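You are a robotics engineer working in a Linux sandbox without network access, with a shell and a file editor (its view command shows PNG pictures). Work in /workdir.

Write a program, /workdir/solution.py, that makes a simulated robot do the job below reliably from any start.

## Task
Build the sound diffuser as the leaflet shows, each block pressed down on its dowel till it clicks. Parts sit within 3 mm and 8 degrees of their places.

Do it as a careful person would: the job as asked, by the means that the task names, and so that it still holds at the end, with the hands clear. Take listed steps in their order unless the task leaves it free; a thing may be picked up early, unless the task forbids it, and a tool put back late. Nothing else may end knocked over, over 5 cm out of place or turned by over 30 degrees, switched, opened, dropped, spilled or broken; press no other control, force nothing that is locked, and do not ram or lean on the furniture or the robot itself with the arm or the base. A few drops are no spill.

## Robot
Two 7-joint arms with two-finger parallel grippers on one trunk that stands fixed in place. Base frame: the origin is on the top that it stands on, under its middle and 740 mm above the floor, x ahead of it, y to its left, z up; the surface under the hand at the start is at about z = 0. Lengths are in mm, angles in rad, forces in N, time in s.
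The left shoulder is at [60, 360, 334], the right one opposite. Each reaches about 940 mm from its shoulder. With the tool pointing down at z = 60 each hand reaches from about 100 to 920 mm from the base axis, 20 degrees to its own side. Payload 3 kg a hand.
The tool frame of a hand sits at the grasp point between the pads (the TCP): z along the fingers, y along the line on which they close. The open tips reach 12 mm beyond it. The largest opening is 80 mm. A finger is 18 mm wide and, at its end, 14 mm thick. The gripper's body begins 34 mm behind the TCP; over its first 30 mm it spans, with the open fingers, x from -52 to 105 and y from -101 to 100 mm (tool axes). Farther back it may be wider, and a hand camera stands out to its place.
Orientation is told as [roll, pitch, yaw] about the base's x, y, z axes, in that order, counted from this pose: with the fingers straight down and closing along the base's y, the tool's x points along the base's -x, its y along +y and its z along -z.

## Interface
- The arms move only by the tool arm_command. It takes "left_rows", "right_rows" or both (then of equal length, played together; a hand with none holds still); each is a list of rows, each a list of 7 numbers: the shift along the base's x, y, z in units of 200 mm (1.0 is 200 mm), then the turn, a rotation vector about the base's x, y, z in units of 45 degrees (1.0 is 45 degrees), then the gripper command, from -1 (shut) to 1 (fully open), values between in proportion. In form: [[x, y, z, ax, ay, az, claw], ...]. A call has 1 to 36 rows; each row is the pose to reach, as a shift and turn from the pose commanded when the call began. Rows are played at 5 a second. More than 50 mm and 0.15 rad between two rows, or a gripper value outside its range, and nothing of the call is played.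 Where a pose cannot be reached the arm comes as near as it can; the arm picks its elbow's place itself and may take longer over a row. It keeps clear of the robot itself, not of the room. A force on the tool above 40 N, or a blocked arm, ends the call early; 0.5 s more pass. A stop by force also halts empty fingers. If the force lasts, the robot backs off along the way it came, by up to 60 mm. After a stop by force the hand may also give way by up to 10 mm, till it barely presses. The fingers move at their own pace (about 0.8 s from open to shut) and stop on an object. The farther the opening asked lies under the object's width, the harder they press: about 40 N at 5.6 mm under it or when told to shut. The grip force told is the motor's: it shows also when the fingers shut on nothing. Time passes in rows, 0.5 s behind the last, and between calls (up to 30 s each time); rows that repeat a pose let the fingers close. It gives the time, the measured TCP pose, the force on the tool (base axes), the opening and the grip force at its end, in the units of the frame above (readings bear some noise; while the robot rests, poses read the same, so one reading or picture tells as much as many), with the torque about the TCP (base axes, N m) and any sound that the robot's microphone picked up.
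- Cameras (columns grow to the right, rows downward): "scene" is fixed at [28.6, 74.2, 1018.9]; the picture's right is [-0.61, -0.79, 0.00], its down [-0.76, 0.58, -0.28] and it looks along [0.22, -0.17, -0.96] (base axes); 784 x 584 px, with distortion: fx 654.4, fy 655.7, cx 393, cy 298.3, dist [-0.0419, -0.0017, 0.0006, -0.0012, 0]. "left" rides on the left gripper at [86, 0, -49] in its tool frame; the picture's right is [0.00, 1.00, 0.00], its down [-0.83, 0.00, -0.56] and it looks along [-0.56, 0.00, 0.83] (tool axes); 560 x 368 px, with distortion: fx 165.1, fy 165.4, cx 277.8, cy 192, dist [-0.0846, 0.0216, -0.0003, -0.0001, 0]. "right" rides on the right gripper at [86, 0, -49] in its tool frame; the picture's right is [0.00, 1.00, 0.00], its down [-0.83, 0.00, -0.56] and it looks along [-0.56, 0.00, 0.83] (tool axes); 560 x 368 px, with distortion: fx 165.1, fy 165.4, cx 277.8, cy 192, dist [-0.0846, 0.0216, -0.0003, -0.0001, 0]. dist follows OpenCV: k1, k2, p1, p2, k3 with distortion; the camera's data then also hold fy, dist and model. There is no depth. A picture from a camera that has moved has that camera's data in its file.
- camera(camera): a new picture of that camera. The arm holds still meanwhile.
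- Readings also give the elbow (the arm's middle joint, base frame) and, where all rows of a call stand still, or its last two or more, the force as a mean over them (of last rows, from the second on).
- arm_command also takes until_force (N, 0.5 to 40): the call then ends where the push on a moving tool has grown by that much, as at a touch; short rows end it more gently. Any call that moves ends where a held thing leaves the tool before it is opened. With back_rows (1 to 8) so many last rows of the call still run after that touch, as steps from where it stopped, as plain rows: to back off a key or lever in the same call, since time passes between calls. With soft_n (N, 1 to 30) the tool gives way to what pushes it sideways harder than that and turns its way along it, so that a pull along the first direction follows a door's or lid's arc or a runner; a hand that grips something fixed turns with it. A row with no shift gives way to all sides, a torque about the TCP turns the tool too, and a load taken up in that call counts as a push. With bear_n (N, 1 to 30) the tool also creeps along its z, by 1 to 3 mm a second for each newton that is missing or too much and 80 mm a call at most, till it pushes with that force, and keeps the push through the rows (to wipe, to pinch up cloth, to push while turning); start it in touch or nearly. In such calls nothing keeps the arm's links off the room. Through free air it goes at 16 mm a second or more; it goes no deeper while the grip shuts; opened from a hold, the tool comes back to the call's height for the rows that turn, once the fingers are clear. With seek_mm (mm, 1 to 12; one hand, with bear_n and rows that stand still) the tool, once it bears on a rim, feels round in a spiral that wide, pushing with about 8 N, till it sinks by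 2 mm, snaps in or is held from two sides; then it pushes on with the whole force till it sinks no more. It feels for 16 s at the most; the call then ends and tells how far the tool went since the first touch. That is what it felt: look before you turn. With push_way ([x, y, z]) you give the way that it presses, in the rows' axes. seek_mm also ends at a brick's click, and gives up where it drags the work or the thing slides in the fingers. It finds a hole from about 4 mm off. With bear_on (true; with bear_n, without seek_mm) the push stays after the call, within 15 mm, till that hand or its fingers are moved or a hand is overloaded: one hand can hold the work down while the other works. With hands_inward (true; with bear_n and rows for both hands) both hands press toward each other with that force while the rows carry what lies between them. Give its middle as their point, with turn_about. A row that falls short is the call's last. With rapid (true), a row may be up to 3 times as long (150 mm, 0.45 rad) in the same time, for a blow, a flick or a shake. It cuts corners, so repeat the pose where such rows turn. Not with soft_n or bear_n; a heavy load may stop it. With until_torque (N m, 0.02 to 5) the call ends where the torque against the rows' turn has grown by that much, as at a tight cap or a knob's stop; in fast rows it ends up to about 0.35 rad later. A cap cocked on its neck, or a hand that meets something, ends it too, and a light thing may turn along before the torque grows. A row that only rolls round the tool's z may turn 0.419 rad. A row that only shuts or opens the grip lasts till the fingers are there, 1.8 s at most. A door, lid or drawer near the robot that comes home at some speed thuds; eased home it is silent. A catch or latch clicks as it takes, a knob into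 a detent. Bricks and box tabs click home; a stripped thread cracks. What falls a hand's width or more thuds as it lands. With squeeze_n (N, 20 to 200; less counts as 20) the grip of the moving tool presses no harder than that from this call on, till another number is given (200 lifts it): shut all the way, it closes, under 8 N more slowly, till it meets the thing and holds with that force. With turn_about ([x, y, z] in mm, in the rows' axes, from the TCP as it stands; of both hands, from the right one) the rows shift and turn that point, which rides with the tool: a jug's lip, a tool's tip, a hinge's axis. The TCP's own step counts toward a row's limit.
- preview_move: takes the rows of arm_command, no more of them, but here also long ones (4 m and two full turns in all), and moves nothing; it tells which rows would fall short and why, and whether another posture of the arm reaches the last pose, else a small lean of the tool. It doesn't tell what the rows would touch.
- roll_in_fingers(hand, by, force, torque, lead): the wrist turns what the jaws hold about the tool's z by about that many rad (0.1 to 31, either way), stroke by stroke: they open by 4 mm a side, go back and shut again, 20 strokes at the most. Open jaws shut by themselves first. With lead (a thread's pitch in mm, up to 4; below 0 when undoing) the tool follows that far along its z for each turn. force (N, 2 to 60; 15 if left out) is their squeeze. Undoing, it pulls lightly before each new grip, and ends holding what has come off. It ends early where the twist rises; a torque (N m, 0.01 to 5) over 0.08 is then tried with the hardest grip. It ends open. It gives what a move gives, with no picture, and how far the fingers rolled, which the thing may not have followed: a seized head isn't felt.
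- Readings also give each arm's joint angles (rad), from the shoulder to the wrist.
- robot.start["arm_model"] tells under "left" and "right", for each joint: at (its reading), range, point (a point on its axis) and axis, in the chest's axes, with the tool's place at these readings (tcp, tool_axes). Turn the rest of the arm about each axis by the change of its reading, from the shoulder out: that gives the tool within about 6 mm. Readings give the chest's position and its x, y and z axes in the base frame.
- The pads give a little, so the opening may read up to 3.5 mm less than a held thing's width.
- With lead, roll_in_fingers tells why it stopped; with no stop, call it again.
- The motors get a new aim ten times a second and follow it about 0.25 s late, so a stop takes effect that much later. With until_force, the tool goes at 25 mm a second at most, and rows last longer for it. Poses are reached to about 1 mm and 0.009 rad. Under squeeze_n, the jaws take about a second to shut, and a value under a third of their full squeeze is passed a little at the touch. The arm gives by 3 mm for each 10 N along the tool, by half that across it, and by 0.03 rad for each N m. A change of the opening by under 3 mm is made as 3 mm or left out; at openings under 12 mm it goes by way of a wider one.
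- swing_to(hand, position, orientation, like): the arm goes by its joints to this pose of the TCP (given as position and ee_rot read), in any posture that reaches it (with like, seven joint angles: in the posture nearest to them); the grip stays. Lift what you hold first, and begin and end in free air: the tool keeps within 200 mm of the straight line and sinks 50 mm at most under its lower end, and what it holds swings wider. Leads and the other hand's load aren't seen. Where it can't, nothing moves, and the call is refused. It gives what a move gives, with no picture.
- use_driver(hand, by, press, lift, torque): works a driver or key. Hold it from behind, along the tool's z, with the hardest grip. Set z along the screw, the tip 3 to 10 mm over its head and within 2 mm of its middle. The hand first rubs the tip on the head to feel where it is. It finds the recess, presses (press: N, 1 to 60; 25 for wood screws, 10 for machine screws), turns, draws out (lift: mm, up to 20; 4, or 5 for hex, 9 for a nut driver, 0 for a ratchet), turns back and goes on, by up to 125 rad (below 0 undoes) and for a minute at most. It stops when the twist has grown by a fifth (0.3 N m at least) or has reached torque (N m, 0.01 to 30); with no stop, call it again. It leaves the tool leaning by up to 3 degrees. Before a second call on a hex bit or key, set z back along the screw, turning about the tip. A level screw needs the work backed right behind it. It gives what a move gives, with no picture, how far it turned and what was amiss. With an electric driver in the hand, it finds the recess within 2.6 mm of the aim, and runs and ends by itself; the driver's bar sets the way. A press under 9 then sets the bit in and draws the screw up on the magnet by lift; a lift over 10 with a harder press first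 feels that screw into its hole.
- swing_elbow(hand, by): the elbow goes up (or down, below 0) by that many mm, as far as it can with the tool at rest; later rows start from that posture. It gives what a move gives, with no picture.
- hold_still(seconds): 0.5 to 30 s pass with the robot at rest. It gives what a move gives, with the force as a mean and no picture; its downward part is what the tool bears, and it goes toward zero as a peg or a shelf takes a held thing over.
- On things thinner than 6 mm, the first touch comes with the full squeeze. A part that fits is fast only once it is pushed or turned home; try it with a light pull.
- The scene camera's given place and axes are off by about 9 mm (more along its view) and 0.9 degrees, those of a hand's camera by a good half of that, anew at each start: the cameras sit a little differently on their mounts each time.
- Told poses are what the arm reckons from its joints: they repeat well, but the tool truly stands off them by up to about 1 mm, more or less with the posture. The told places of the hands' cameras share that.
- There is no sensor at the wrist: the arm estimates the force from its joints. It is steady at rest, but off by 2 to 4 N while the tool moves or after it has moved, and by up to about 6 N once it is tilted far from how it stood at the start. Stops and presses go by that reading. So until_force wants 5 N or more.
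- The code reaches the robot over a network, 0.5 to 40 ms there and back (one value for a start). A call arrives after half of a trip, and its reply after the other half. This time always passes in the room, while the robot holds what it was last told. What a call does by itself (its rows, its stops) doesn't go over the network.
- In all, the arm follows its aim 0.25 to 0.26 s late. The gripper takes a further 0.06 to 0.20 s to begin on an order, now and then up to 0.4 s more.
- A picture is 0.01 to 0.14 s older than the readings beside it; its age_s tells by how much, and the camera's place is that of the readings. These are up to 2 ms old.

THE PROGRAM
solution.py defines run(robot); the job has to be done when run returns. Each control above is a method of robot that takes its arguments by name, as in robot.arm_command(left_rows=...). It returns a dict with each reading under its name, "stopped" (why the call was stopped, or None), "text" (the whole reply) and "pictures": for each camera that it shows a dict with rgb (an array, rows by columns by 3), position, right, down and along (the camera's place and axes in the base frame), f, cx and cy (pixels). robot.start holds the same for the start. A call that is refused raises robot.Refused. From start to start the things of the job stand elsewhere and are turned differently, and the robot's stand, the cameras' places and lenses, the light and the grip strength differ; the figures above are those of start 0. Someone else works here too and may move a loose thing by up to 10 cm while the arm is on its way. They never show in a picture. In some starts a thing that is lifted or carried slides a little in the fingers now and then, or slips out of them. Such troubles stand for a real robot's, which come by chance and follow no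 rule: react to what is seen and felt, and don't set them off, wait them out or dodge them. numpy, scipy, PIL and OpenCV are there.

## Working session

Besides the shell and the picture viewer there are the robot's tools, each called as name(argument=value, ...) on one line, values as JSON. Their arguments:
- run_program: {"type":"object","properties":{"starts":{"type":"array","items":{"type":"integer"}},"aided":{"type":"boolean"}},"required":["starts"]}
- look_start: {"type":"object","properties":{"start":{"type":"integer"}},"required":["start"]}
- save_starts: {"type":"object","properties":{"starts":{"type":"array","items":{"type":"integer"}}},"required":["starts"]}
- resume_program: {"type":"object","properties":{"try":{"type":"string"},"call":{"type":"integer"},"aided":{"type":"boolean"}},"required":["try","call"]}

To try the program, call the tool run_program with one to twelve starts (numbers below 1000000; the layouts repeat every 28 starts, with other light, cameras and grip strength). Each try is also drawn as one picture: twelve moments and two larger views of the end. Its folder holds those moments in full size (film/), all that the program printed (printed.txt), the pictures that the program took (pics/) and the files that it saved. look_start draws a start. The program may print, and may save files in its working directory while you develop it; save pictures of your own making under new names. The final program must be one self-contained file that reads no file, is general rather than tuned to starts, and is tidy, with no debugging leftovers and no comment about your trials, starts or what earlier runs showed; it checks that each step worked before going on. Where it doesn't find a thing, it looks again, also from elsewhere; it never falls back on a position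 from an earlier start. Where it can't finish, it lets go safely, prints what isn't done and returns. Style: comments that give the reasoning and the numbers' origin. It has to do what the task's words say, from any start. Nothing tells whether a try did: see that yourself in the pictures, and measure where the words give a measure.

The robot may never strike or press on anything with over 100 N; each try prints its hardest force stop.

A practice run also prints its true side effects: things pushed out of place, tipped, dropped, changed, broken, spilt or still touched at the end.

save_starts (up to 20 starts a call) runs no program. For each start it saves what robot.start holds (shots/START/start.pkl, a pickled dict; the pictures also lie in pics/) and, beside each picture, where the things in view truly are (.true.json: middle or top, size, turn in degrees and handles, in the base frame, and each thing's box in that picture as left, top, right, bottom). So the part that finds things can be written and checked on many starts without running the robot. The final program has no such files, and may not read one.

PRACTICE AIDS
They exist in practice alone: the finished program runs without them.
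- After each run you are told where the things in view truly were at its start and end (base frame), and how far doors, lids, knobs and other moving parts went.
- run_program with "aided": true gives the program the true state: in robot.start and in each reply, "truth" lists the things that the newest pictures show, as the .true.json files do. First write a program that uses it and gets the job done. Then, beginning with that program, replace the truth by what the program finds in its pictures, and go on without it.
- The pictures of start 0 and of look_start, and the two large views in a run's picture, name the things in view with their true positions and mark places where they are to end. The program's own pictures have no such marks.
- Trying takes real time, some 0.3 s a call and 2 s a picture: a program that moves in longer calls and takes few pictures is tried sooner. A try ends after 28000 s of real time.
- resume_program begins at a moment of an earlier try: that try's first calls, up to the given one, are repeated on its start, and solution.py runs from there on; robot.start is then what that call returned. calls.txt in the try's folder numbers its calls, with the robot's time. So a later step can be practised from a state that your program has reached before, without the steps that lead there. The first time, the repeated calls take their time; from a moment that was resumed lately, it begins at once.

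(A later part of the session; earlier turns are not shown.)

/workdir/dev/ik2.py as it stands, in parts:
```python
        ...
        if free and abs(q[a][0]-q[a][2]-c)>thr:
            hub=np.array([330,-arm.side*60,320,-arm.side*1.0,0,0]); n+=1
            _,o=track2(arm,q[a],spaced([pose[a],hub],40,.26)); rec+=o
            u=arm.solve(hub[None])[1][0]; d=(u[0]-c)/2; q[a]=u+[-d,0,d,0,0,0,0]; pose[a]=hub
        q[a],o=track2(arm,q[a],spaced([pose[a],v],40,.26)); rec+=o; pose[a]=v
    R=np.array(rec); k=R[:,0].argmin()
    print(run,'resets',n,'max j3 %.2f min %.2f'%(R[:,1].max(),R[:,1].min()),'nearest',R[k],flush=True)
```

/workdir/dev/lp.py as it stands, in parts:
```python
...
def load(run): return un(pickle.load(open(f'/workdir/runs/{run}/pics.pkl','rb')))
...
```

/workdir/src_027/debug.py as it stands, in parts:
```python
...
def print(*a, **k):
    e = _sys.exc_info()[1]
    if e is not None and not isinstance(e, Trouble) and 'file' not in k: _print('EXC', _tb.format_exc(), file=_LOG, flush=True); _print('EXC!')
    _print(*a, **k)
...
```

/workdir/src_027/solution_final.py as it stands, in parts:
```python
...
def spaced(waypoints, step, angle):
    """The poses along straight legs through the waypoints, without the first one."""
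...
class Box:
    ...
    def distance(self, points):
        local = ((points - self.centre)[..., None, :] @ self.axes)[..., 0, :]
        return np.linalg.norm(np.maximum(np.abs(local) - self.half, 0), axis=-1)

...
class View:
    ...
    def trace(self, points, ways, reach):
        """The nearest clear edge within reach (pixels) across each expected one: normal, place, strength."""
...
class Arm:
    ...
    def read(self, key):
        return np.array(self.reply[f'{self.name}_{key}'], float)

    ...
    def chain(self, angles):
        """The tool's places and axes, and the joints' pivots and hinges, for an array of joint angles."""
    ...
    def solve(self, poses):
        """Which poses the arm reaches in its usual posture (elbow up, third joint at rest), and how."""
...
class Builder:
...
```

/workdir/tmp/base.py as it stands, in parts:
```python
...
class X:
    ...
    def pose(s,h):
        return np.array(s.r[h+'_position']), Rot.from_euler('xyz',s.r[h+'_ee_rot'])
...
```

```bash
cd /workdir/dev; cat > ik3.py <<'E'
from ik1 import *
B=Builder(Fake); R,L=B.arms
for q in ([0.684,0.609,0.682,2.548,-0.093,-0.255,-0.785],[1.335,0.187,0.113,2.663,-0.208,-0.234,0.08],[-1.023,-0.798,2.328,1.957,0.845,0.77,0.845]):
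    tcp,ax,piv,h=L.chain(np.array([q])); print('tcp',tcp[0],'elbow',piv[0,3],'wrist',piv[0,4],'h6',h[0,5],'j7',piv[0,6])
    seg=np.linspace(piv[0,3],piv[0,4],20)
    print('   ',[m.distance(seg).min().round() for m in MAST],[m.distance(piv[0,4]).round() for m in MAST])
    for s in (1,-1): print('    side',s,(piv[0,4]+s*100*h[0,5]).round(),[m.distance(piv[0,4]+s*100*h[0,5]).round() for m in MAST])
import glob
print()
for f in sorted(glob.glob('../runs/02[0-6]_*/trace.txt')):
    for l in open(f):
        if m:=re.match(r'MOVE (\w+) \w+ \[[^]]*\] \[([^]]*)\] \S+ -> (\w+) \[([^]]*)\]',l):
            arm=L if m[1]=='left' else R
            for w,p in (('grip',m[2]),('put '+m[3],m[4])):
                p=np.array(p.split(),float); ok,q,_=arm.solve(p[None]); tcp,ax,piv,h=arm.chain(q)
                seg=np.linspace(piv[0,3],piv[0,4],20); d=[m_.distance(seg).min() for m_ in MAST]
                if min(d)<125: print(f.split('/')[2],arm.name,w,p.round(1),'wrist',piv[0,4].round(),np.round(d[2:]))
E
python ik3.py
```

```text
tcp [  91.7  -149.02   59.23] elbow [208.23 172.38 556.6 ] wrist [114.41  18.54 207.56] h6 [ 0.92  0.19 -0.35] j7 [ 116.01 -105.54  145.93]
    [np.float64(170.0), np.float64(142.0), np.float64(92.0), np.float64(92.0)] [np.float64(170.0), np.float64(142.0), np.float64(92.0), np.float64(92.0)]
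    side 1 [206.  37. 172.] [np.float64(199.0), np.float64(190.0), np.float64(140.0), np.float64(185.0)]
    side -1 [ 23.  -0. 243.] [np.float64(193.0), np.float64(153.0), np.float64(119.0), np.float64(1.0)]
tcp [  91.93 -146.45  150.51] elbow [ 83.75 222.52 629.3 ] wrist [100.12  33.33 285.44] h6 [ 1.   -0.07  0.04] j7 [ 92.3  -96.23 236.98]
    [np.float64(241.0), np.float64(206.0), np.float64(163.0), np.float64(79.0)] [np.float64(241.0), np.float64(206.0), np.float64(163.0), np.float64(79.0)]
    side 1 [200.  26. 289.] [np.float64(282.0), np.float64(259.0), np.float64(207.0), np.float64(178.0)]
    side -1 [  0.  41. 282.] [np.float64(232.0), np.float64(192.0), np.float64(158.0), np.float64(19.0)]
tcp [ 202.79 -224.08   69.1 ] elbow [-27.05 102.04 514.15] wrist [ 141.71 -161.01  276.19] h6 [0.72 0.7  0.  ] j7 [ 202.84 -224.17  169.1 ]
    [np.float64(268.0), np.float64(248.0), np.float64(211.0), np.float64(4.0)] [np.float64(268.0), np.float64(249.0), np.float64(213.0), np.float64(183.0)]
    side 1 [214. -91. 276.] [np.float64(282.0), np.float64(264.0), np.float64(215.0), np.float64(204.0)]
    side -1 [  70. -231.  276.] [np.float64(290.0), np.float64(272.0), np.float64(253.0), np.float64(214.0)]

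020_start10 left grip [ 210.2 -250.6   29.2   -3.1    0.     0. ] wrist [ 189. -165.  236.] [209. 118.]
020_start10 right grip [124.9  94.5  25.8   3.6  -0.   -0. ] wrist [112.   7. 233.] [115.  85.]
020_start10 right grip [194.8 191.   35.6   1.7  -0.   -0. ] wrist [174. 106. 243.] [173. 117.]
020_start10 right grip [125.  219.2  25.2   1.5   0.   -0.3] wrist [109.  82. 203.] [101.  75.]
020_start10 right grip [ 72.  155.   32.    4.2  -0.    0. ] wrist [ 70.  67. 239.] [121.  46.]
020_start22 left put None [ 121.9 -126.2   35.9   -1.     0.     0.9] wrist [ 186. -207.  236.] [226. 111.]
020_start22 left grip [ 115.5 -117.    29.8   -1.     0.     0.5] wrist [ 146. -131.  252.] [179.  96.]
020_start22 right grip [234.4 315.6  29.9   2.4  -0.    0. ] wrist [212. 230. 237.] [243. 121.]
020_start22 right grip [ 83.9 123.2  25.3   1.8   0.   -0. ] wrist [ 80.  35. 232.] [109.  55.]
020_start22 left put None [ 199.6 -116.    41.7   -3.1    0.     1. ] wrist [ 76. -81. 226.] [115.  51.]
020_start22 left grip [ 208.8 -200.3   45.9   -3.1   -0.    -0. ] wrist [ 186. -115.  253.] [191. 124.]
020_start22 right put 15 [205.6 206.5 113.9   1.6   0.    0. ] wrist [184. 121. 321.] [243. 121.]
020_start25 left grip [ 210.2 -250.7   28.3   -3.1    0.     0. ] wrist [ 189. -165.  235.] [208. 118.]
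020_start25 left grip [ 217.2 -239.9   29.6    0.1   -0.    -0. ] wrist [ 195. -155.  237.] [207. 123.]
020_start25 right grip [ 65.  144.5  25.7   4.1  -0.   -0. ] wrist [ 64.  57. 233.] [112.  41.]
020_start25 right grip [114.6  97.   26.    3.8   0.    0. ] wrist [104.  10. 233.] [113.  78.]
020_start25 right grip [121.9 103.6  25.7   3.8   0.   -0.3] wrist [128.  62. 247.] [138.  91.]
020_start25 left put None [  92.  -140.    68.9   -2.1    0.    -0. ] wrist [ 86. -52. 276.] [154.  60.]
020_start25 left put None [  68.  -152.    68.9   -2.1    0.     0. ] wrist [ 67. -64. 276.] [156.  43.]
020_start25 right put None [219.  148.   49.    3.1   0.    0.8] wrist [123. 100. 247.] [150.  84.]
020_start6 left grip [ 209.7 -250.2   28.4   -3.1    0.     0. ] wrist [ 189. -165.  235.] [208. 118.]
020_start6 right grip [ 81.8 149.5  26.8   1.9   0.   -0. ] wrist [ 78.  62. 234.] [115.  52.]
020_start6 left grip [ 210.2 -325.8   27.9   -3.1    0.    -0.3] wrist [ 222. -245.  238.] [249. 124.]
020_start6 left put None [ 104.4 -163.4   24.8   -2.1    0.    -0.3] wrist [ 58. -68. 223.] [107.  36.]
020_start6 left grip [ 104.4 -162.4   25.7   -2.1   -0.    -0. ] wrist [ 97. -75. 233.] [120.  67.]
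020_start6 left grip [ 194.7 -160.4   45.5   -3.4   -0.    -0. ] wrist [173. -77. 253.] [170. 122.]
020_start6 left grip [ 104.  -163.5   25.3   -2.1    0.    -0. ] wrist [ 97. -76. 232.] [120.  67.]
020_start6 left grip [ 104.4 -163.1   25.2   -2.1    0.    -0. ] wrist [ 97. -75. 232.] [120.  67.]
020_start6 left grip [ 104.9 -162.8   25.7   -2.1    0.    -0. ] wrist [ 97. -75. 233.] [121.  67.]
020_start6 right grip [132.4 236.4  25.5   2.8  -0.   -0.5] wrist [164. 154. 232.] [188. 105.]
020_start6 right put None [117.3 159.3  24.5   2.6   0.   -0.5] wrist [128.  83. 236.] [135.  89.]
020_start6 right put None [ 92.  148.   93.9   2.1   0.    0. ] wrist [ 86.  60. 301.] [180.  59.]
020_start6 right grip [127.2 224.1  25.3   1.3   0.   -0.5] wrist [ 68.  52. 158.] [42. 45.]
020_start6 right put None [133.2 151.   24.5   2.1   0.   -0.5] wrist [104.  80. 236.] [127.  72.]
020_start6 right grip [128.3 159.5  25.7   2.1   0.   -0. ] wrist [117.  72. 233.] [125.  82.]
020_start6 right grip [216.1 111.7  42.1   1.   -0.   -0.5] wrist [126. -43. 178.] [ 76. 106.]
020_start6 right grip [125.2 159.9  43.6   1.6   0.   -0. ] wrist [114.  73. 251.] [140.  80.]
020_start6 right grip [127.7 161.6  43.4   1.6   0.   -0. ] wrist [116.  74. 250.] [141.  81.]
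020_start6 right put None [128.  160.   93.9   2.1   0.    0. ] wrist [117.  73. 301.] [187.  82.]
020_start6 right grip [127.8 160.2  93.3   2.1  -0.    0. ] wrist [116.  73. 300.] [187.  81.]
020_start8 left grip [ 209.6 -251.    27.8   -3.1    0.     0. ] wrist [ 189. -165.  235.] [208. 118.]
020_start8 left grip [ 209.6 -251.4   29.8   -3.1    0.    -0. ] wrist [ 189. -166.  237.] [209. 118.]
020_start8 left grip [ 223.2 -229.5   33.6   -3.1   -0.2    0. ] wrist [ 204. -195.  255.] [240. 122.]
020_start8 left grip [ 222.8 -229.5   33.7    0.     0.2   -0. ] wrist [ 204. -193.  255.] [239. 122.]
020_start8 right grip [210.1 269.8  28.9   3.1  -0.    0. ] wrist [190. 184. 236.] [218. 115.]
020_start8 right grip [ 28.6 128.2  25.8   4.2  -0.   -0.3] wrist [ 41.  91. 247.] [139.  22.]
020_start8 right put None [111.9 167.1  24.8   2.1   0.   -0.3] wrist [ 66.  71. 223.] [108.  43.]
020_start8 right grip [ 59.9 137.8  25.    4.   -0.    0. ] wrist [ 59.  47. 231.] [109.  37.]
020_start8 right grip [84.  97.7 24.6  4.5 -0.  -0.3] wrist [ 86.  65. 247.] [129.  59.]
020_start9 left grip [ 211.  -250.1   28.1   -3.1    0.     0. ] wrist [ 190. -165.  235.] [208. 118.]
020_start9 right grip [137.2 204.5  25.8   1.5   0.   -0. ] wrist [125. 117. 233.] [150.  84.]
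020_start9 left grip [205.8 -69.1  73.2  -4.7   0.   -0.7] wrist [ 193. -136.  288.] [229. 124.]
020_start9 left put None [205.7 -76.   67.9  -1.6   0.    0.9] wrist [ 193. -178.  268.] [237. 118.]
020_start9 right grip [101.3 122.   32.3   3.6  -0.   -0. ] wrist [ 94.  34. 239.] [117.  67.]
020_start9 right put None [219.  148.   43.    3.1   0.    0.8] wrist [124. 100. 241.] [146.  84.]
020_start9 right put None [199.6 124.   47.7   3.1   0.    1. ] wrist [ 76.  87. 232.] [123.  50.]
021_start25 right grip [145.2 145.5  32.2   2.5   0.    0. ] wrist [131.  61. 240.] [133.  94.]
021_start25 left grip [ 210.5 -250.9   35.    -3.1    0.     0. ] wrist [ 189. -165.  242.] [213. 118.]
021_start25 left grip [ 211.  -325.9   34.8   -3.1    0.    -0.3] wrist [ 224. -246.  245.] [254. 125.]
021_start25 right put None [222.2 207.   56.    3.7   0.    0.8] wrist [165. 111. 251.] [176. 111.]
021_start25 left put 19 [ 196.5 -132.3  126.8   -1.7    0.    -0.3] wrist [148. -11. 310.] [200. 115.]
021_start6 right grip [138.1 155.1  32.3   3.5   0.   -0. ] wrist [125.  68. 239.] [132.  88.]
021_start6 left grip [ 209.7 -250.3   35.2   -3.1    0.     0. ] wrist [ 189. -165.  242.] [212. 118.]
021_start6 right grip [140.4 233.8  32.2   2.8  -0.   -0.3] wrist [140. 146. 239.] [177.  90.]
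021_start6 left grip [ 210.6 -325.7   34.8   -3.1    0.    -0.3] wrist [ 223. -245.  245.] [254. 125.]
021_start6 right put None [ 92.9 148.   42.2   3.1   0.   -0.7] wrist [169. 101. 248.] [172. 115.]
021_start6 right grip [ 69.1 149.8  56.8   3.1   0.   -0. ] wrist [ 67.  62. 264.] [144.  44.]
021_start6 left grip [ 223.5 -251.    58.8   -3.1   -0.     0. ] wrist [ 201. -166.  266.] [233. 124.]
021_start6 left grip [ 55.8 -65.4  44.   -4.3   0.   -0.6] wrist [  90. -100.  264.] [158.  60.]
021_start6 left put 19 [ 197.8 -111.9  126.8   -1.5    0.    -0.3] wrist [146.  11. 308.] [197. 118.]
022_start36 left grip [ 210.4 -250.4   27.7   -3.1    0.     0. ] wrist [ 189. -165.  235.] [208. 118.]
022_start36 right grip [209.9 271.3  28.2   3.1  -0.    0. ] wrist [190. 186. 235.] [218. 115.]
022_start36 right grip [ 27.3 129.2  25.5   1.1   0.    0.3] wrist [ 40.  92. 247.] [139.  21.]
022_start36 right put None [123.1 143.9  24.8   2.6   0.    0.3] wrist [103.  88. 242.] [135.  70.]
022_start36 right grip [117.2 147.1  24.8   2.6  -0.   -0. ] wrist [107.  60. 232.] [117.  76.]
022_start36 right grip [199.9 185.3  33.3   3.6   0.    1. ] wrist [103. 100. 217.] [121.  69.]
022_start36 right put None [126.1 154.2  42.4   2.6   0.   -0.6] wrist [153.  74. 251.] [156. 108.]
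022_start36 right grip [117.1 159.7  44.1   2.6   0.    0. ] wrist [107.  72. 251.] [138.  75.]
022_start36 right grip [212.  161.2  46.5   2.1   0.    0.3] wrist [182. 121. 266.] [201. 120.]
022_start40 left grip [ 209.6 -250.6   28.5   -3.1    0.     0. ] wrist [ 189. -165.  235.] [208. 118.]
022_start40 right grip [225.1 276.3  29.2   3.2  -0.   -0. ] wrist [203. 191. 236.] [227. 122.]
022_start40 right grip [136.5 209.4  26.    1.9  -0.   -0. ] wrist [125. 122. 233.] [152.  83.]
022_start40 left grip [ 210.2 -325.6   28.6   -3.1    0.    -0.3] wrist [ 222. -246.  238.] [249. 124.]
022_start40 left put None [ 104.4 -163.4   24.8   -2.1    0.    -0.3] wrist [ 58. -68. 223.] [107.  36.]
022_start40 left grip [ 103.8 -162.8   25.5   -2.1    0.     0. ] wrist [ 97. -75. 233.] [120.  66.]
022_start40 right grip [104.6 108.7  32.2   1.7   0.    0. ] wrist [ 96.  21. 239.] [117.  70.]
022_start42 left grip [ 209.7 -250.7   28.3   -3.1    0.     0. ] wrist [ 189. -165.  235.] [208. 118.]
022_start42 right grip [108.1 108.8  26.1   3.9  -0.   -0. ] wrist [ 99.  21. 233.] [112.  72.]
022_start42 left grip [ 210.4 -325.9   28.    -3.1    0.    -0.3] wrist [ 223. -246.  238.] [249. 125.]
022_start42 right grip [197.1 205.4  35.5   3.1  -0.   -0. ] wrist [176. 120. 242.] [181. 117.]
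022_start42 right put None [ 92.  160.   31.9   2.6   0.    0. ] wrist [ 87.  72. 239.] [124.  59.]
022_start42 right grip [106.6 151.2  31.6   2.6  -0.   -0.5] wrist [118.  75. 243.] [135.  83.]
022_start42 right grip [ 55.3 147.6  41.6   3.1  -0.    0. ] wrist [ 56.  60. 249.] [129.  35.]
022_start42 right grip [105.5 193.2  45.4   1.4   0.    0. ] wrist [ 98. 105. 252.] [152.  66.]
022_start42 right put None [ 86.  120.5  49.    0.5   0.    0.8] wrist [181. 136. 252.] [198. 117.]
022_start42 right grip [ 90.2 123.6  41.8   2.1   0.    0.3] wrist [ 76.  86. 263.] [150.  50.]
022_start43 left grip [ 211.2 -250.1   28.3   -3.1    0.     0. ] wrist [ 190. -165.  235.] [209. 119.]
022_start43 right grip [132.3 167.2  26.2   1.7   0.    0. ] wrist [120.  80. 233.] [129.  84.]
022_start43 left put None [ 104.4 -163.4   24.8   -2.1    0.    -0.3] wrist [ 58. -68. 223.] [107.  36.]
022_start43 left grip [ 104.7 -163.4   24.5   -2.1    0.    -0. ] wrist [ 97. -76. 231.] [120.  67.]
022_start43 right grip [107.4  85.6  32.6   4.1  -0.    0. ] wrist [ 98.  -2. 240.] [118.  74.]
022_start43 right put None [218.  175.5  49.    3.7   0.    0.8] wrist [160.  87. 247.] [161. 111.]
022_start44 left grip [ 210.1 -250.8   28.8   -3.1    0.     0. ] wrist [ 189. -165.  236.] [209. 118.]
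022_start44 right grip [209.8 270.1  29.    3.1  -0.    0. ] wrist [189. 185. 236.] [218. 115.]
022_start44 right grip [128.6 202.7  26.6   1.6   0.   -0. ] wrist [118. 115. 234.] [147.  79.]
022_start44 left grip [ 210.6 -326.2   28.4   -3.1    0.    -0.3] wrist [ 223. -246.  238.] [249. 125.]
022_start44 right grip [ 60.6 103.1  32.1   4.3  -0.    0. ] wrist [ 60.  15. 239.] [115.  38.]
022_start44 right grip [205.8 236.7  48.4   3.1   0.    0. ] wrist [185. 151. 255.] [211. 117.]
022_start44 right put None [ 85.  148.   49.    0.    0.    0.8] wrist [179. 103. 249.] [179. 121.]
022_start44 right grip [ 82.9 147.4  44.8   1.6   0.   -0. ] wrist [ 79.  60. 252.] [132.  53.]
022_start44 right grip [26.2 86.4 43.7  4.2 -0.  -0.3] wrist [ 40.  49. 265.] [143.  20.]
022_start45 left grip [ 209.7 -249.7   27.7   -3.1    0.     0. ] wrist [ 189. -164.  235.] [207. 118.]
022_start45 right grip [139.5 233.   25.9   2.7  -0.   -0.3] wrist [135. 142. 232.] [168.  88.]
022_start45 left grip [ 210.3 -325.3   27.6   -3.1    0.    -0.3] wrist [ 223. -246.  238.] [249. 125.]
022_start45 left put None [  92.6 -128.4   24.8   -3.7    0.    -0.3] wrist [102. -77. 244.] [132.  70.]
022_start45 left grip [  92.6 -128.8   25.5   -3.7    0.     0. ] wrist [ 87. -41. 232.] [110.  61.]
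022_start45 right grip [117.1 136.4  32.8   2.7   0.   -0. ] wrist [107.  49. 240.] [122.  76.]
022_start45 right put None [199.5 148.   41.4   3.1   0.    1. ] wrist [ 60. 112. 214.] [123.  38.]
022_start46 left grip [ 209.6 -251.3   27.8   -3.1   -0.     0. ] wrist [ 189. -166.  235.] [208. 118.]
022_start46 right grip [193.4 177.3  28.1   3.1  -0.   -0. ] wrist [172.  92. 235.] [161. 118.]
022_start46 right grip [210.5 269.   28.7   3.1  -0.    0. ] wrist [190. 183. 236.] [218. 116.]
022_start46 left grip [ 210.4 -326.4   27.8   -3.1    0.    -0.3] wrist [ 223. -247.  238.] [249. 125.]
022_start46 right grip [115.1 134.9  33.    1.5   0.    0. ] wrist [105.  47. 240.] [121.  75.]
022_start46 right put None [218.  187.5  49.    3.7   0.    0.8] wrist [160.  97. 247.] [164. 110.]
022_start46 right grip [212.6 185.8  46.1   2.1  -0.    0.3] wrist [182. 146. 265.] [213. 116.]
022_start48 left grip [ 210.2 -251.4   28.9   -3.1    0.     0. ] wrist [ 189. -166.  236.] [209. 118.]
022_start48 right grip [140.9 153.8  24.7   3.3  -0.   -0. ] wrist [127.  67. 232.] [126.  90.]
022_start48 right grip [140.8 220.8  25.1   1.6   0.   -0.3] wrist [ 98.  95. 207.] [109.  67.]
022_start48 left grip [ 210.8 -326.3   29.1   -3.1    0.    -0.3] wrist [ 223. -247.  239.] [250. 125.]
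022_start48 left put None [  92.6 -163.6   24.8   -2.6    0.    -0.3] wrist [ 75. -76. 231.] [118.  50.]
022_start48 left grip [  92.6 -164.2   25.7   -2.6    0.     0. ] wrist [ 87. -76. 233.] [120.  59.]
022_start48 right grip [200.  178.   33.6   3.1   0.    0. ] wrist [178.  93. 241.] [169. 122.]
022_start48 right put None [ 93.4 160.   43.5   0.    0.    0.5] wrist [138. 103. 257.] [165.  94.]
022_start48 right grip [ 91.3 159.9  42.9   1.6   0.    0. ] wrist [ 86.  72. 250.] [134.  58.]
022_start51 left grip [ 210.4 -251.    28.2   -3.1    0.     0. ] wrist [ 189. -166.  235.] [209. 118.]
022_start51 right grip [121.9 151.4  25.4   1.7   0.    0. ] wrist [111.  64. 232.] [120.  78.]
< truncated lines 150-172 >
...eft grip [  91.6 -163.9   25.4   -2.6   -0.    -0. ] wrist [ 86. -76. 232.] [119.  59.]
022_start55 right grip [ 82.1 100.8  31.9   3.8  -0.   -0.3] wrist [ 91.  54. 252.] [131.  63.]
022_start55 left grip [ 202.2 -400.9   47.5   -3.1    0.    -0.3] wrist [ 225. -319.  256.] [235. 117.]
023_start51 left grip [ 210.7 -250.8   28.7   -3.1    0.     0. ] wrist [ 190. -165.  236.] [209. 118.]
023_start51 right grip [122.4 151.2  25.2   1.7   0.    0. ] wrist [112.  64. 232.] [120.  79.]
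023_start57 left grip [ 209.3 -251.1   27.4   -3.1    0.     0. ] wrist [ 188. -166.  234.] [208. 118.]
023_start57 right grip [122.3 166.2  26.2   2.1   0.   -0. ] wrist [112.  79. 233.] [126.  78.]
023_start57 left grip [ 210.2 -326.1   27.6   -3.1    0.    -0.3] wrist [ 223. -247.  238.] [249. 125.]
023_start57 left put None [ 104.4 -163.4   24.8   -2.1    0.    -0.3] wrist [ 58. -68. 223.] [107.  36.]
023_start57 left grip [ 104.2 -163.8   25.7   -2.1    0.     0. ] wrist [ 97. -76. 233.] [121.  67.]
023_start57 right grip [ 57.1 149.   33.3   3.2  -0.   -0.5] wrist [102.  96. 247.] [143.  69.]
023_start57 left grip [  80.5 -165.1   42.8   -2.6    0.    -0. ] wrist [ 77. -77. 250.] [135.  51.]
023_start58 right grip [ 42.5 213.1  26.5   1.4   0.   -0.3] wrist [ 75.  85. 208.] [102.  49.]
023_start58 right put 10 [235.  108.7  44.8   1.6   0.   -0.3] wrist [152.  30. 238.] [138. 114.]
023_start58 left grip [ 200.7 -224.8   28.5    0.    -0.    -0. ] wrist [ 180. -139.  235.] [189. 116.]
023_start58 right grip [219.8 300.   27.9   2.7  -0.   -0. ] wrist [199. 215. 235.] [233. 117.]
023_start58 right grip [209.6 220.7  47.    1.5   0.    0. ] wrist [188. 136. 254.] [203. 121.]
023_start58 left grip [ 218.7 -300.    47.2   -3.1    0.     0. ] wrist [ 198. -214.  254.] [245. 116.]
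024_start43 left grip [ 211.1 -250.4   28.    -3.1    0.     0. ] wrist [ 190. -165.  235.] [208. 118.]
024_start43 right grip [132.5 167.4  25.6   1.7   0.   -0. ] wrist [121.  80. 233.] [129.  84.]
024_start43 left grip [ 211.3 -325.6   27.9   -3.1    0.    -0.3] wrist [ 223. -246.  238.] [249. 125.]
024_start43 left put None [ 104.8 -104.    24.8   -3.1    0.    -0.3] wrist [100. -40. 240.] [119.  71.]
024_start43 left grip [ 105.  -104.7   25.2   -1.6   -0.     0. ] wrist [ 97. -17. 232.] [110.  71.]
024_start51 left grip [ 210.  -250.7   28.4   -3.1    0.     0. ] wrist [ 189. -165.  235.] [208. 118.]
024_start51 right grip [121.8 151.4  25.2   1.7   0.    0. ] wrist [111.  64. 232.] [120.  78.]
024_start51 right grip [64.  92.9 32.9  4.7 -0.  -0.3] wrist [ 64.  61. 256.] [136.  42.]
024_start51 right put None [128.8 148.   31.8   3.1   0.   -0.3] wrist [129.  79. 246.] [143.  90.]
024_start51 right grip [129.2 148.8  32.5   1.6  -0.   -0. ] wrist [117.  62. 240.] [128.  83.]
024_start51 right put None [219.  160.   49.    3.1   0.    0.8] wrist [123. 110. 246.] [155.  83.]
024_start59 left grip [ 210.2 -249.5   28.    -3.1   -0.     0. ] wrist [ 189. -164.  235.] [208. 118.]
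024_start59 right grip [210.8 270.6  29.3   3.2  -0.    0. ] wrist [190. 185. 236.] [219. 116.]
024_start59 left grip [ 211.1 -324.6   28.3   -3.1    0.    -0.3] wrist [ 223. -245.  238.] [250. 125.]
024_start59 left put None [  92.6 -116.4   24.8   -3.7    0.    -0.3] wrist [101. -66. 244.] [128.  70.]
024_start59 left grip [  93.3 -116.9   25.5   -3.7   -0.     0. ] wrist [ 87. -29. 232.] [109.  62.]
024_start59 right grip [ 47.3 145.9  32.6   2.8   0.   -0.3] wrist [ 39.  61. 241.] [121.  19.]
024_start59 right put None [128.4 159.4  31.8   2.1   0.   -0.3] wrist [ 81.  65. 230.] [113.  55.]
024_start59 right grip [141.9 168.2  31.1   3.7   0.   -0.5] wrist [192. 152. 250.] [211. 121.]
024_start59 right put None [218.  199.5  49.    3.7   0.    0.8] wrist [160. 106. 245.] [168. 108.]
024_start60 left grip [ 210.4 -250.5   29.7   -3.1   -0.     0. ] wrist [ 189. -165.  237.] [209. 118.]
024_start60 right grip [117.4 196.3  26.    2.1   0.   -0. ] wrist [108. 109. 233.] [140.  73.]
024_start60 left put None [  56.  -128.    68.9   -2.1    0.     0. ] wrist [ 57. -40. 276.] [152.  35.]
024_start60 left grip [ 202.2 -326.2   29.6   -3.1    0.    -0.3] wrist [ 215. -246.  239.] [248. 121.]
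024_start60 left put None [131.8  76.   24.8  -3.1   0.   -0.3] wrist [103. 100. 247.] [145. 112.]
024_start60 right grip [140.4  76.5  25.7   3.2  -0.   -0. ] wrist [124. -10. 233.] [119.  99.]
024_start60 right grip [61.8 90.2 31.9  4.2 -0.  -0. ] wrist [ 61.   2. 239.] [115.  39.]
024_start60 right grip [128.  172.   42.1   1.6   0.    0. ] wrist [117.  85. 249.] [144.  81.]
024_start60 left grip [  55.6 -128.1   68.4   -2.1    0.    -0. ] wrist [ 56. -40. 275.] [152.  35.]
025_start43 right grip [107.1  85.5  31.7   4.1  -0.   -0. ] wrist [ 98.  -2. 239.] [117.  73.]
026_start30 right grip [ 42.3 213.3  26.8   1.4   0.   -0.3] wrist [ 74.  85. 209.] [102.  49.]
026_start30 right put 10 [234.2 107.9  44.8   1.6   0.   -0.3] wrist [151.  29. 238.] [137. 114.]
026_start30 left grip [ 201.  -224.7   28.8    0.     0.    -0. ] wrist [ 180. -139.  236.] [190. 116.]
026_start30 right grip [220.  299.4  30.    2.7  -0.    0. ] wrist [199. 214. 237.] [234. 117.]
026_start30 right grip [209.9 220.4  48.9   1.5   0.    0. ] wrist [188. 135. 256.] [204. 121.]
026_start30 left grip [ 218.9 -299.3   47.6   -3.1    0.     0. ] wrist [ 198. -214.  255.] [245. 116.]
026_start30 left put None [ 200.5 -164.    42.4   -3.1    0.     1. ] wrist [  60. -125.  214.] [132.  38.]
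026_start33 left grip [ 209.9 -250.    28.3   -3.1    0.     0. ] wrist [ 189. -165.  235.] [208. 118.]
026_start33 right grip [117.1 189.7  26.4   2.   -0.   -0. ] wrist [108. 102. 233.] [136.  73.]
026_start33 left grip [ 210.8 -325.1   28.3   -3.1    0.    -0.3] wrist [ 223. -246.  238.] [250. 125.]
026_start33 right grip [128.  111.3  24.9   1.6   0.   -0. ] wrist [115.  24. 232.] [115.  86.]
026_start33 right put None [127.4 148.4  31.8   2.6   0.    0.3] wrist [106.  92. 248.] [143.  72.]
026_start33 right grip [143.1 139.6  30.8   2.6   0.   -0.5] wrist [153.  65. 243.] [147. 109.]
026_start33 right grip [ 92.3 112.8  42.6   3.7   0.   -0. ] wrist [ 86.  25. 250.] [126.  61.]
026_start33 right grip [127.7 147.2  42.2   2.1   0.   -0.3] wrist [ 80.  53. 241.] [120.  55.]
026_start37 left grip [ 210.6 -250.7   28.9   -3.1    0.     0. ] wrist [ 190. -165.  236.] [209. 118.]
026_start37 left grip [ 209.5 -253.6   29.7   -3.1    0.     0. ] wrist [ 188. -168.  237.] [210. 117.]
026_start37 right grip [209.9 195.1  27.8   3.1  -0.    0. ] wrist [187. 110. 235.] [178. 125.]
026_start37 right grip [210.8 198.8  28.8   3.   -0.    0. ] wrist [188. 114. 236.] [181. 125.]
026_start37 right grip [135.9 204.7  24.6   1.5   0.    0. ] wrist [124. 117. 232.] [148.  83.]
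026_start37 right grip [132.9 204.1  32.    2.1   0.   -0. ] wrist [122. 117. 239.] [152.  81.]
026_start37 right grip [100.2 121.4  32.4   2.    0.   -0. ] wrist [ 93.  34. 239.] [117.  66.]
026_start38 left grip [ 210.5 -249.8   28.8   -3.1    0.     0. ] wrist [ 189. -164.  236.] [208. 118.]
026_start38 right grip [125.1  95.1  25.5   3.5  -0.   -0. ] wrist [113.   8. 233.] [115.  85.]
026_start38 right grip [195.3 191.5  35.8   1.7   0.   -0. ] wrist [174. 106. 243.] [173. 118.]
026_start38 right grip [125.4 219.3  25.8   1.5   0.   -0.3] wrist [110.  82. 203.] [102.  76.]
026_start38 left put None [  92.6 -163.6   24.8   -2.6    0.    -0.3] wrist [ 75. -76. 231.] [118.  50.]
026_start38 left grip [  92.8 -163.9   25.2   -2.6    0.     0. ] wrist [ 87. -76. 232.] [119.  59.]
026_start38 left put None [  80.  -164.    31.9   -2.1    0.     0. ] wrist [ 77. -76. 239.] [125.  51.]
026_start38 left grip [  89.  -148.4   31.7   -2.1    0.    -0.5] wrist [ 60. -78. 243.] [130.  38.]
026_start38 right grip [103.6 123.4  42.7   2.1  -0.   -0. ] wrist [ 96.  36. 250.] [128.  68.]
026_start38 right grip [103.6 158.9  42.7   1.6   0.   -0.3] wrist [ 52.  37. 225.] [101.  30.]
026_start42 left grip [ 209.6 -250.5   28.    -3.1    0.     0. ] wrist [ 189. -165.  235.] [208. 118.]
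026_start42 right grip [108.  108.6  26.2   3.9  -0.   -0. ] wrist [ 99.  21. 233.] [112.  72.]
026_start42 right put None [ 86.  132.5  49.    0.5   0.    0.8] wrist [182. 147. 252.] [205. 116.]
026_start42 right grip [197.  205.4  35.1   3.1   0.   -0. ] wrist [176. 120. 242.] [181. 117.]
026_start42 right grip [ 92.4 135.9  41.9   2.1   0.    0. ] wrist [ 87.  48. 249.] [127.  60.]
026_start42 right grip [ 44.7 220.6  31.7   1.4   0.   -0.5] wrist [  6.  45. 166.] [45.  0.]
026_start42 right put None [131.5 151.1  42.2   2.6   0.   -0.7] wrist [174.  69. 247.] [163. 124.]
026_start42 right grip [116.6 159.9  44.    2.6   0.   -0. ] wrist [107.  72. 251.] [138.  74.]
026_start43 left grip [ 211.2 -250.2   28.7   -3.1    0.     0. ] wrist [ 190. -165.  236.] [209. 119.]
026_start43 right grip [132.5 167.4  25.7   1.7   0.    0. ] wrist [121.  80. 233.] [129.  84.]
026_start43 left put None [  48.4 -140.    24.5   -3.1    0.    -0.5] wrist [ 90. -87. 239.] [130.  61.]
026_start43 left grip [  56.8 -139.9   25.2   -4.7   -0.    -0. ] wrist [ 57. -52. 232.] [111.  36.]
026_start43 right grip [107.4  85.7  32.    4.1  -0.    0. ] wrist [ 98.  -2. 239.] [117.  74.]
026_start43 right put None [128.  172.   31.9  -0.5   0.    0. ] wrist [117.  85. 239.] [135.  81.]
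026_start43 right grip [142.2 163.8  31.7   2.6   0.   -0.5] wrist [154.  85. 242.] [153. 107.]
026_start43 right put None [211.5 136.   41.4   3.1   0.    1. ] wrist [ 72. 101. 214.] [116.  47.]
026_start47 left grip [ 210.  -200.5   29.4   -3.1   -0.     0. ] wrist [ 187. -115.  236.] [181. 124.]
026_start47 right grip [115.9 220.2  26.2   2.1   0.   -0.5] wrist [ 82. 129. 229.] [146.  53.]
026_start47 right grip [132.  233.   26.1   2.   -0.   -0.3] wrist [ 93. 118. 215.] [130.  61.]
026_start47 right grip [201.  319.8  29.8   3.1  -0.   -0.3] wrist [214. 242. 240.] [248. 121.]
026_start47 left put None [ 126.4 -176.    24.5    0.     0.     0.5] wrist [ 170. -120.  238.] [175. 113.]
026_start47 left grip [ 115.6 -176.6   24.6   -1.6   -0.    -0. ] wrist [107. -89. 232.] [128.  73.]
026_start47 right grip [ 91.7 142.3  31.7   3.1  -0.   -0. ] wrist [ 86.  55. 239.] [118.  59.]
026_start47 right put None [200.  196.   31.9   2.1   0.    0. ] wrist [179. 111. 239.] [175. 119.]
026_start47 right put None [104.8 -68.   31.8   0.    0.    0.3] wrist [ 78. -98. 253.] [147.  95.]
026_start47 left grip [ 210.7 -350.4   48.4   -3.1    0.    -0.3] wrist [ 227. -271.  258.] [262. 124.]
026_start48 left grip [ 210.6 -251.3   29.7   -3.1    0.     0. ] wrist [ 190. -166.  237.] [210. 118.]
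026_start48 right grip [141.1 153.9  24.8   3.3  -0.   -0. ] wrist [127.  67. 232.] [126.  90.]
026_start48 right grip [140.8 221.6  24.4   1.6   0.   -0.3] wrist [ 99.  96. 206.] [109.  67.]
026_start48 left grip [ 210.8 -326.7   28.8   -3.1    0.    -0.3] wrist [ 223. -247.  239.] [250. 125.]
026_start48 left put None [  92.6 -163.6   24.8   -2.6    0.    -0.3] wrist [ 75. -76. 231.] [118.  50.]
026_start48 left grip [  91.7 -164.    25.5   -2.6   -0.    -0. ] wrist [ 86. -76. 232.] [119.  59.]
026_start48 right grip [ 92.2 135.8  24.    4.7  -0.    0. ] wrist [ 86.  48. 231.] [109.  60.]
026_start48 right grip [200.2 178.1  33.5   3.1   0.    0. ] wrist [178.  93. 241.] [169. 122.]
026_start48 right put None [116.  100.   31.9   3.7   0.    0. ] wrist [105.  13. 239.] [119.  79.]
026_start48 right grip [131.1 108.6  31.4   3.7   0.   -0.5] wrist [177.  95. 251.] [176. 121.]
026_start48 right put None [122.2 122.7  47.7   1.    0.    1. ] wrist [196. 219. 237.] [235. 114.]
026_start48 right grip [116.3 111.   43.5   4.2  -0.    0. ] wrist [106.  24. 251.] [130.  78.]
026_start48 right grip [155.8  54.9  43.7   1.1  -0.    0.1] wrist [142.  -5. 260.] [152. 113.]
026_start48 right put None [ 93.4 160.   37.5   0.    0.    0.5] wrist [137. 104. 251.] [161.  93.]
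026_start48 left grip [ 92.  143.3  36.9  -4.7  -0.   -0.5] wrist [ 91. 117. 260.] [163. 117.]
026_start51 left grip [ 209.8 -250.7   28.4   -3.1    0.     0. ] wrist [ 189. -165.  235.] [208. 118.]
026_start51 right grip [121.5 151.4  25.6   1.7   0.   -0. ] wrist [111.  64. 233.] [120.  78.]
026_start51 left grip [ 210.5 -325.6   28.1   -3.1    0.    -0.3] wrist [ 223. -246.  238.] [250. 125.]
026_start51 left put None [  92.6 -163.6   24.8   -2.6    0.    -0.3] wrist [ 75. -76. 231.] [118.  50.]
026_start51 left grip [  93.2 -163.2   26.    -2.6    0.    -0. ] wrist [ 88. -75. 233.] [119.  60.]
026_start51 right grip [64.1 93.  33.   4.7 -0.  -0.3] wrist [ 65.  61. 256.] [136.  42.]
026_start51 right grip [195.3 136.9  35.7   3.1  -0.    0.9] wrist [ 87.  96. 229.] [126.  58.]
026_start51 right grip [127.6 172.1  44.    2.6   0.    0. ] wrist [117.  85. 251.] [145.  80.]
026_start51 right put None [219.  160.   49.    3.1   0.    0.8] wrist [123. 110. 246.] [155.  83.]
026_start51 right grip [213.  158.6  47.1   1.6  -0.   -0.3] wrist [144.  53. 233.] [132. 105.]
026_start53 left grip [ 211.  -250.5   28.4   -3.1    0.     0. ] wrist [ 190. -165.  235.] [209. 118.]
026_start53 right grip [ 64.6 144.9  26.2   0.9   0.    0. ] wrist [ 64.  57. 233.] [113.  41.]
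026_start53 left put None [  80.6 -128.4   24.8   -3.7    0.    -0.3] wrist [ 91. -77. 244.] [130.  62.]
026_start53 left grip [  80.6 -129.1   26.1   -3.7    0.     0. ] wrist [ 77. -41. 233.] [110.  52.]
026_start53 left put None [ 274.9 -136.2   75.9   -3.1    0.     0.9] wrist [164. -87. 265.] [177. 113.]
026_start53 right grip [212.3 208.7  47.4   3.1   0.   -0. ] wrist [189. 124. 254.] [198. 124.]
026_start56 left grip [ 210.6 -250.6   27.2   -3.1    0.     0. ] wrist [ 190. -165.  234.] [208. 118.]
026_start56 right grip [143.  225.2  26.    2.2  -0.   -0.3] wrist [114. 119. 222.] [140.  76.]
026_start56 left put None [  80.6 -128.4   24.8   -3.7    0.    -0.3] wrist [ 91. -77. 244.] [130.  62.]
026_start56 left grip [  81.1 -128.3   25.2   -3.7   -0.    -0. ] wrist [ 77. -40. 232.] [109.  53.]
026_start56 right grip [129.7  98.1  32.8   3.7  -0.    0. ] wrist [116.  11. 240.] [123.  88.]
026_start60 left grip [ 210.3 -251.1   28.2   -3.1   -0.    -0. ] wrist [ 189. -166.  235.] [209. 118.]
026_start60 right grip [117.9 196.3  25.7   2.1   0.   -0. ] wrist [109. 109. 233.] [140.  73.]
026_start60 left grip [ 210.6 -326.4   28.2   -3.1    0.    -0.3] wrist [ 223. -247.  238.] [250. 125.]
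026_start60 left put None [ 104.4 -139.4   24.8   -2.1    0.    -0.3] wrist [ 53. -53. 226.] [105.  31.]
026_start60 left grip [ 105.1 -139.2   25.6   -2.1    0.    -0. ] wrist [ 97. -52. 233.] [113.  68.]
026_start60 right grip [62.7 90.7 32.2  4.2  0.  -0.3] wrist [ 71.  54. 254.] [132.  47.]
026_start60 right put None [133.9 161.7  42.2   2.1   0.   -0.7] wrist [132.  73. 249.] [144.  93.]
026_start60 right grip [128.1 171.6  44.    2.1   0.   -0. ] wrist [117.  84. 251.] [145.  81.]
026_start60 right grip [127.2 170.7  42.8   1.6  -0.   -0.3] wrist [ 76.  49. 225.] [103.  51.]
```

View /workdir/runs/029_start38/film.png

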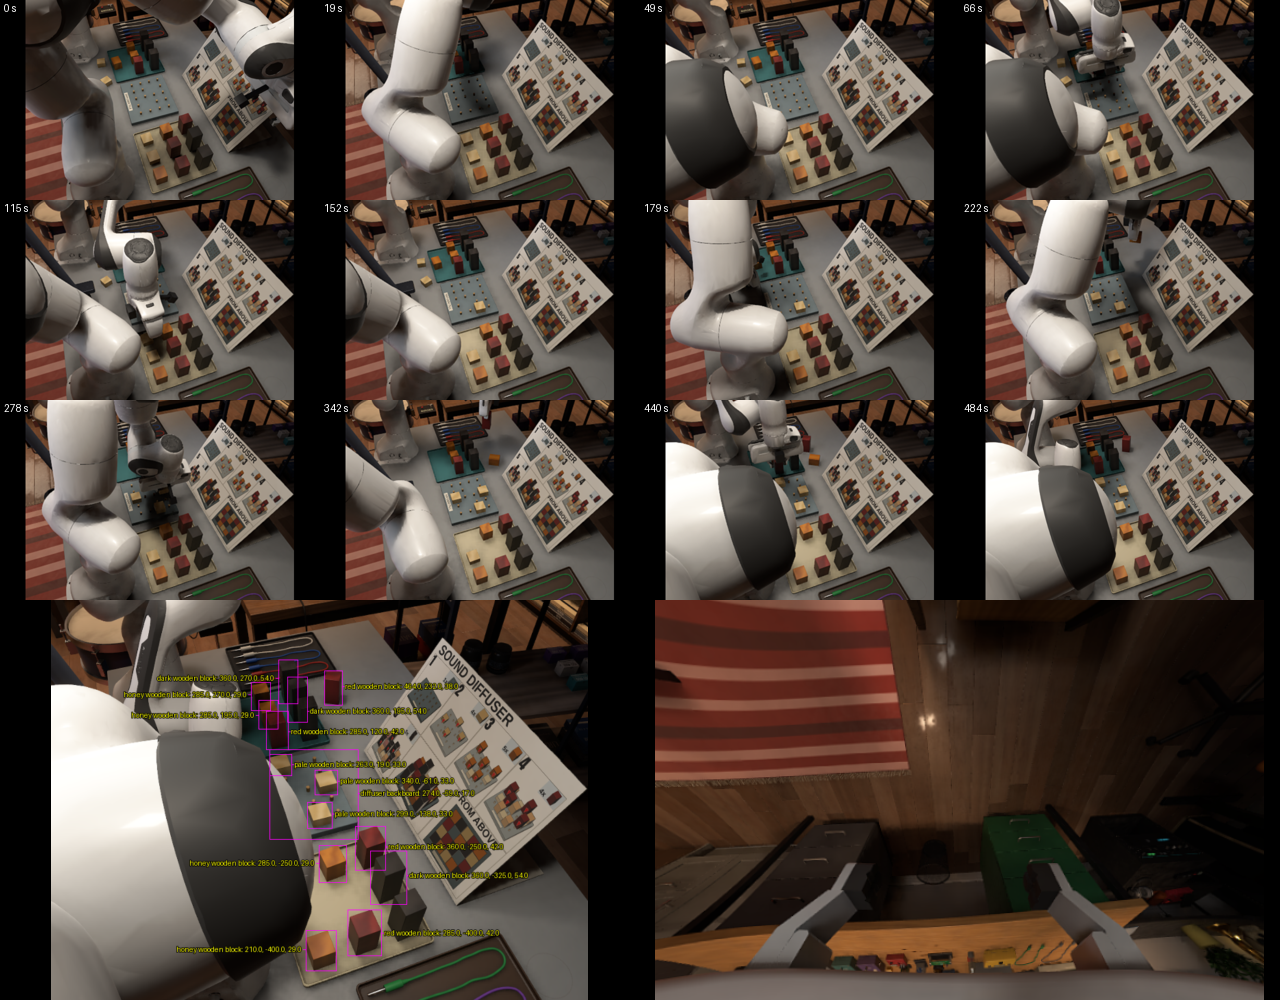

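```bash
cd /workdir/dev; python - <<'E'
s=open('ik2.py').read()
s=s.replace("hub=np.array([330,-arm.side*60,320,","hub=np.array([330,-arm.side*110,360,")
s=s.replace("spaced([pose[a],hub],40,.26)","bow(arm,pose[a],hub)").replace("spaced([pose[a],v],40,.26)","bow(arm,pose[a],v)")
s=s.replace("B=Builder(Fake)","""def bow(arm,a,b):
    P=spaced([a,b],40,.26); d=lambda p:np.linalg.norm(p[...,:2]-arm.shoulder[:2],axis=-1)
    if d(P).min()<min(200,d(a)-5,d(b)-5): P=spaced([a,np.r_[max(270,a[0]),a[1:]],np.r_[max(270,b[0]),b[1:]],b],40,.26)
    return P
B=Builder(Fake)""")
s=s[:s.index("    R=np.array(rec)")]+"""    R=np.array(rec); bad=R[(R[:,0]<90)&((R[:,1]>1.5)|(R[:,1]<-.1))]
    print(run,'resets',n,'flipped',(R[:,1]>1.57).sum(),'bad',len(bad),bad[bad[:,0].argmin()] if len(bad) else '',flush=True)
"""
open('ik2.py','w').write(s)
E
R=$(ls ../runs | grep ^026); (python ik2.py 0.4 0.7 $R > /tmp/a.txt &  python ik2.py 0.6 0.5 $R > /tmp/b.txt; wait); cat /tmp/a.txt; echo; cat /tmp/b.txt; python - <<'E'
from o1 import *
B=Builder(Fake)
print(B.arms[1].solve(np.array([[330,-110,360,-1.0,0,0]]))[1].round(2).tolist())
for s in range(28):
    b=pickle.load(open(f'../data/bench/{s}.pkl','rb'))
    print(s,[tuple(x.centre[:2].round().astype(int).tolist()) for x in b[2] if x.centre[0]<175],end='; ')
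E
```

```text
026_start30 resets 12 flipped 18 bad 0 
026_start33 resets 44 flipped 26 bad 4 [ 77.81  -0.38 121.11 127.93 110.2    1.47   0.     0.34]
026_start37 resets 16 flipped 0 bad 0 
026_start38 resets 15 flipped 42 bad 0 
026_start42 resets 21 flipped 12 bad 0 
026_start43 resets 17 flipped 0 bad 24 [ 30.09  -0.57 211.49 136.    71.45   3.14   0.     1.05]
026_start47 resets 24 flipped 30 bad 1 [ 65.67  -1.01 323.3   54.63  65.47   1.49   0.    -0.  ]
026_start48 resets 25 flipped 60 bad 1 [ 27.52   1.88 228.4  -74.33  76.86  -4.72  -0.    -0.7 ]
026_start51 resets 14 flipped 44 bad 0 
026_start53 resets 15 flipped 47 bad 0 
026_start56 resets 15 flipped 22 bad 0 
026_start60 resets 13 flipped 31 bad 8 [ 64.51  -0.53 127.45 173.42 109.52   2.1    0.     0.  ]

026_start30 resets 12 flipped 0 bad 0 
026_start33 resets 50 flipped 27 bad 5 [ 75.89  -0.4  121.11 127.93 110.2    1.47   0.     0.34]
026_start37 resets 20 flipped 0 bad 0 
026_start38 resets 17 flipped 43 bad 0 
026_start42 resets 21 flipped 0 bad 1 [ 86.11  -0.21  44.81 220.65  92.1    1.42   0.    -0.53]
026_start43 resets 18 flipped 0 bad 26 [ 25.37  -0.63 211.49 136.    71.45   3.14   0.     1.05]
026_start47 resets 26 flipped 41 bad 1 [ 16.36   2.14 323.29  54.57  59.13   1.49   0.    -0.  ]
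026_start48 resets 26 flipped 22 bad 5 [ 74.57  -0.83 209.28 -42.01  92.33  -3.99   0.    -0.46]
026_start51 resets 14 flipped 44 bad 8 [ 67.2   -0.17 192.63 136.65  34.11   3.14  -0.     0.87]
026_start53 resets 16 flipped 20 bad 0 
026_start56 resets 16 flipped 0 bad 0 
026_start60 resets 15 flipped 31 bad 0 
[[1.05, -0.04, 0.0, 2.04, 0.0, 1.14, 0.05]]
0 [(130, 97), (137, 233)]; 1 [(40, 150), (118, 176)]; 2 [(44, 224)]; 3 [(46, 145)]; 4 [(61, 90), (116, 196)]; 5 [(118, 189)]; 6 [(131, 236), (82, 149)]; 7 [(54, 148)]; 8 [(32, 136)]; 9 [(101, 122), (137, 205)]; 10 [(126, 229), (125, 94)]; 11 [(35, 203)]; 12 [(104, 109), (134, 218)]; 13 [(48, 186)]; 14 [(108, 109)]; 15 [(105, 85), (130, 167)]; 16 [(61, 104), (129, 212)]; 17 [(117, 137), (131, 237)]; 18 [(115, 136)]; 19 [(93, 142), (120, 214)]; 20 [(140, 231), (141, 154)]; 21 [(139, 224)]; 22 [(119, 466)]; 23 [(64, 93), (122, 151)]; 24 [(130, 118), (55, 137)]; 25 [(123, 223), (65, 144)]; 26 [(46, 132)]; 27 [(81, 100), (140, 171)]; 
```

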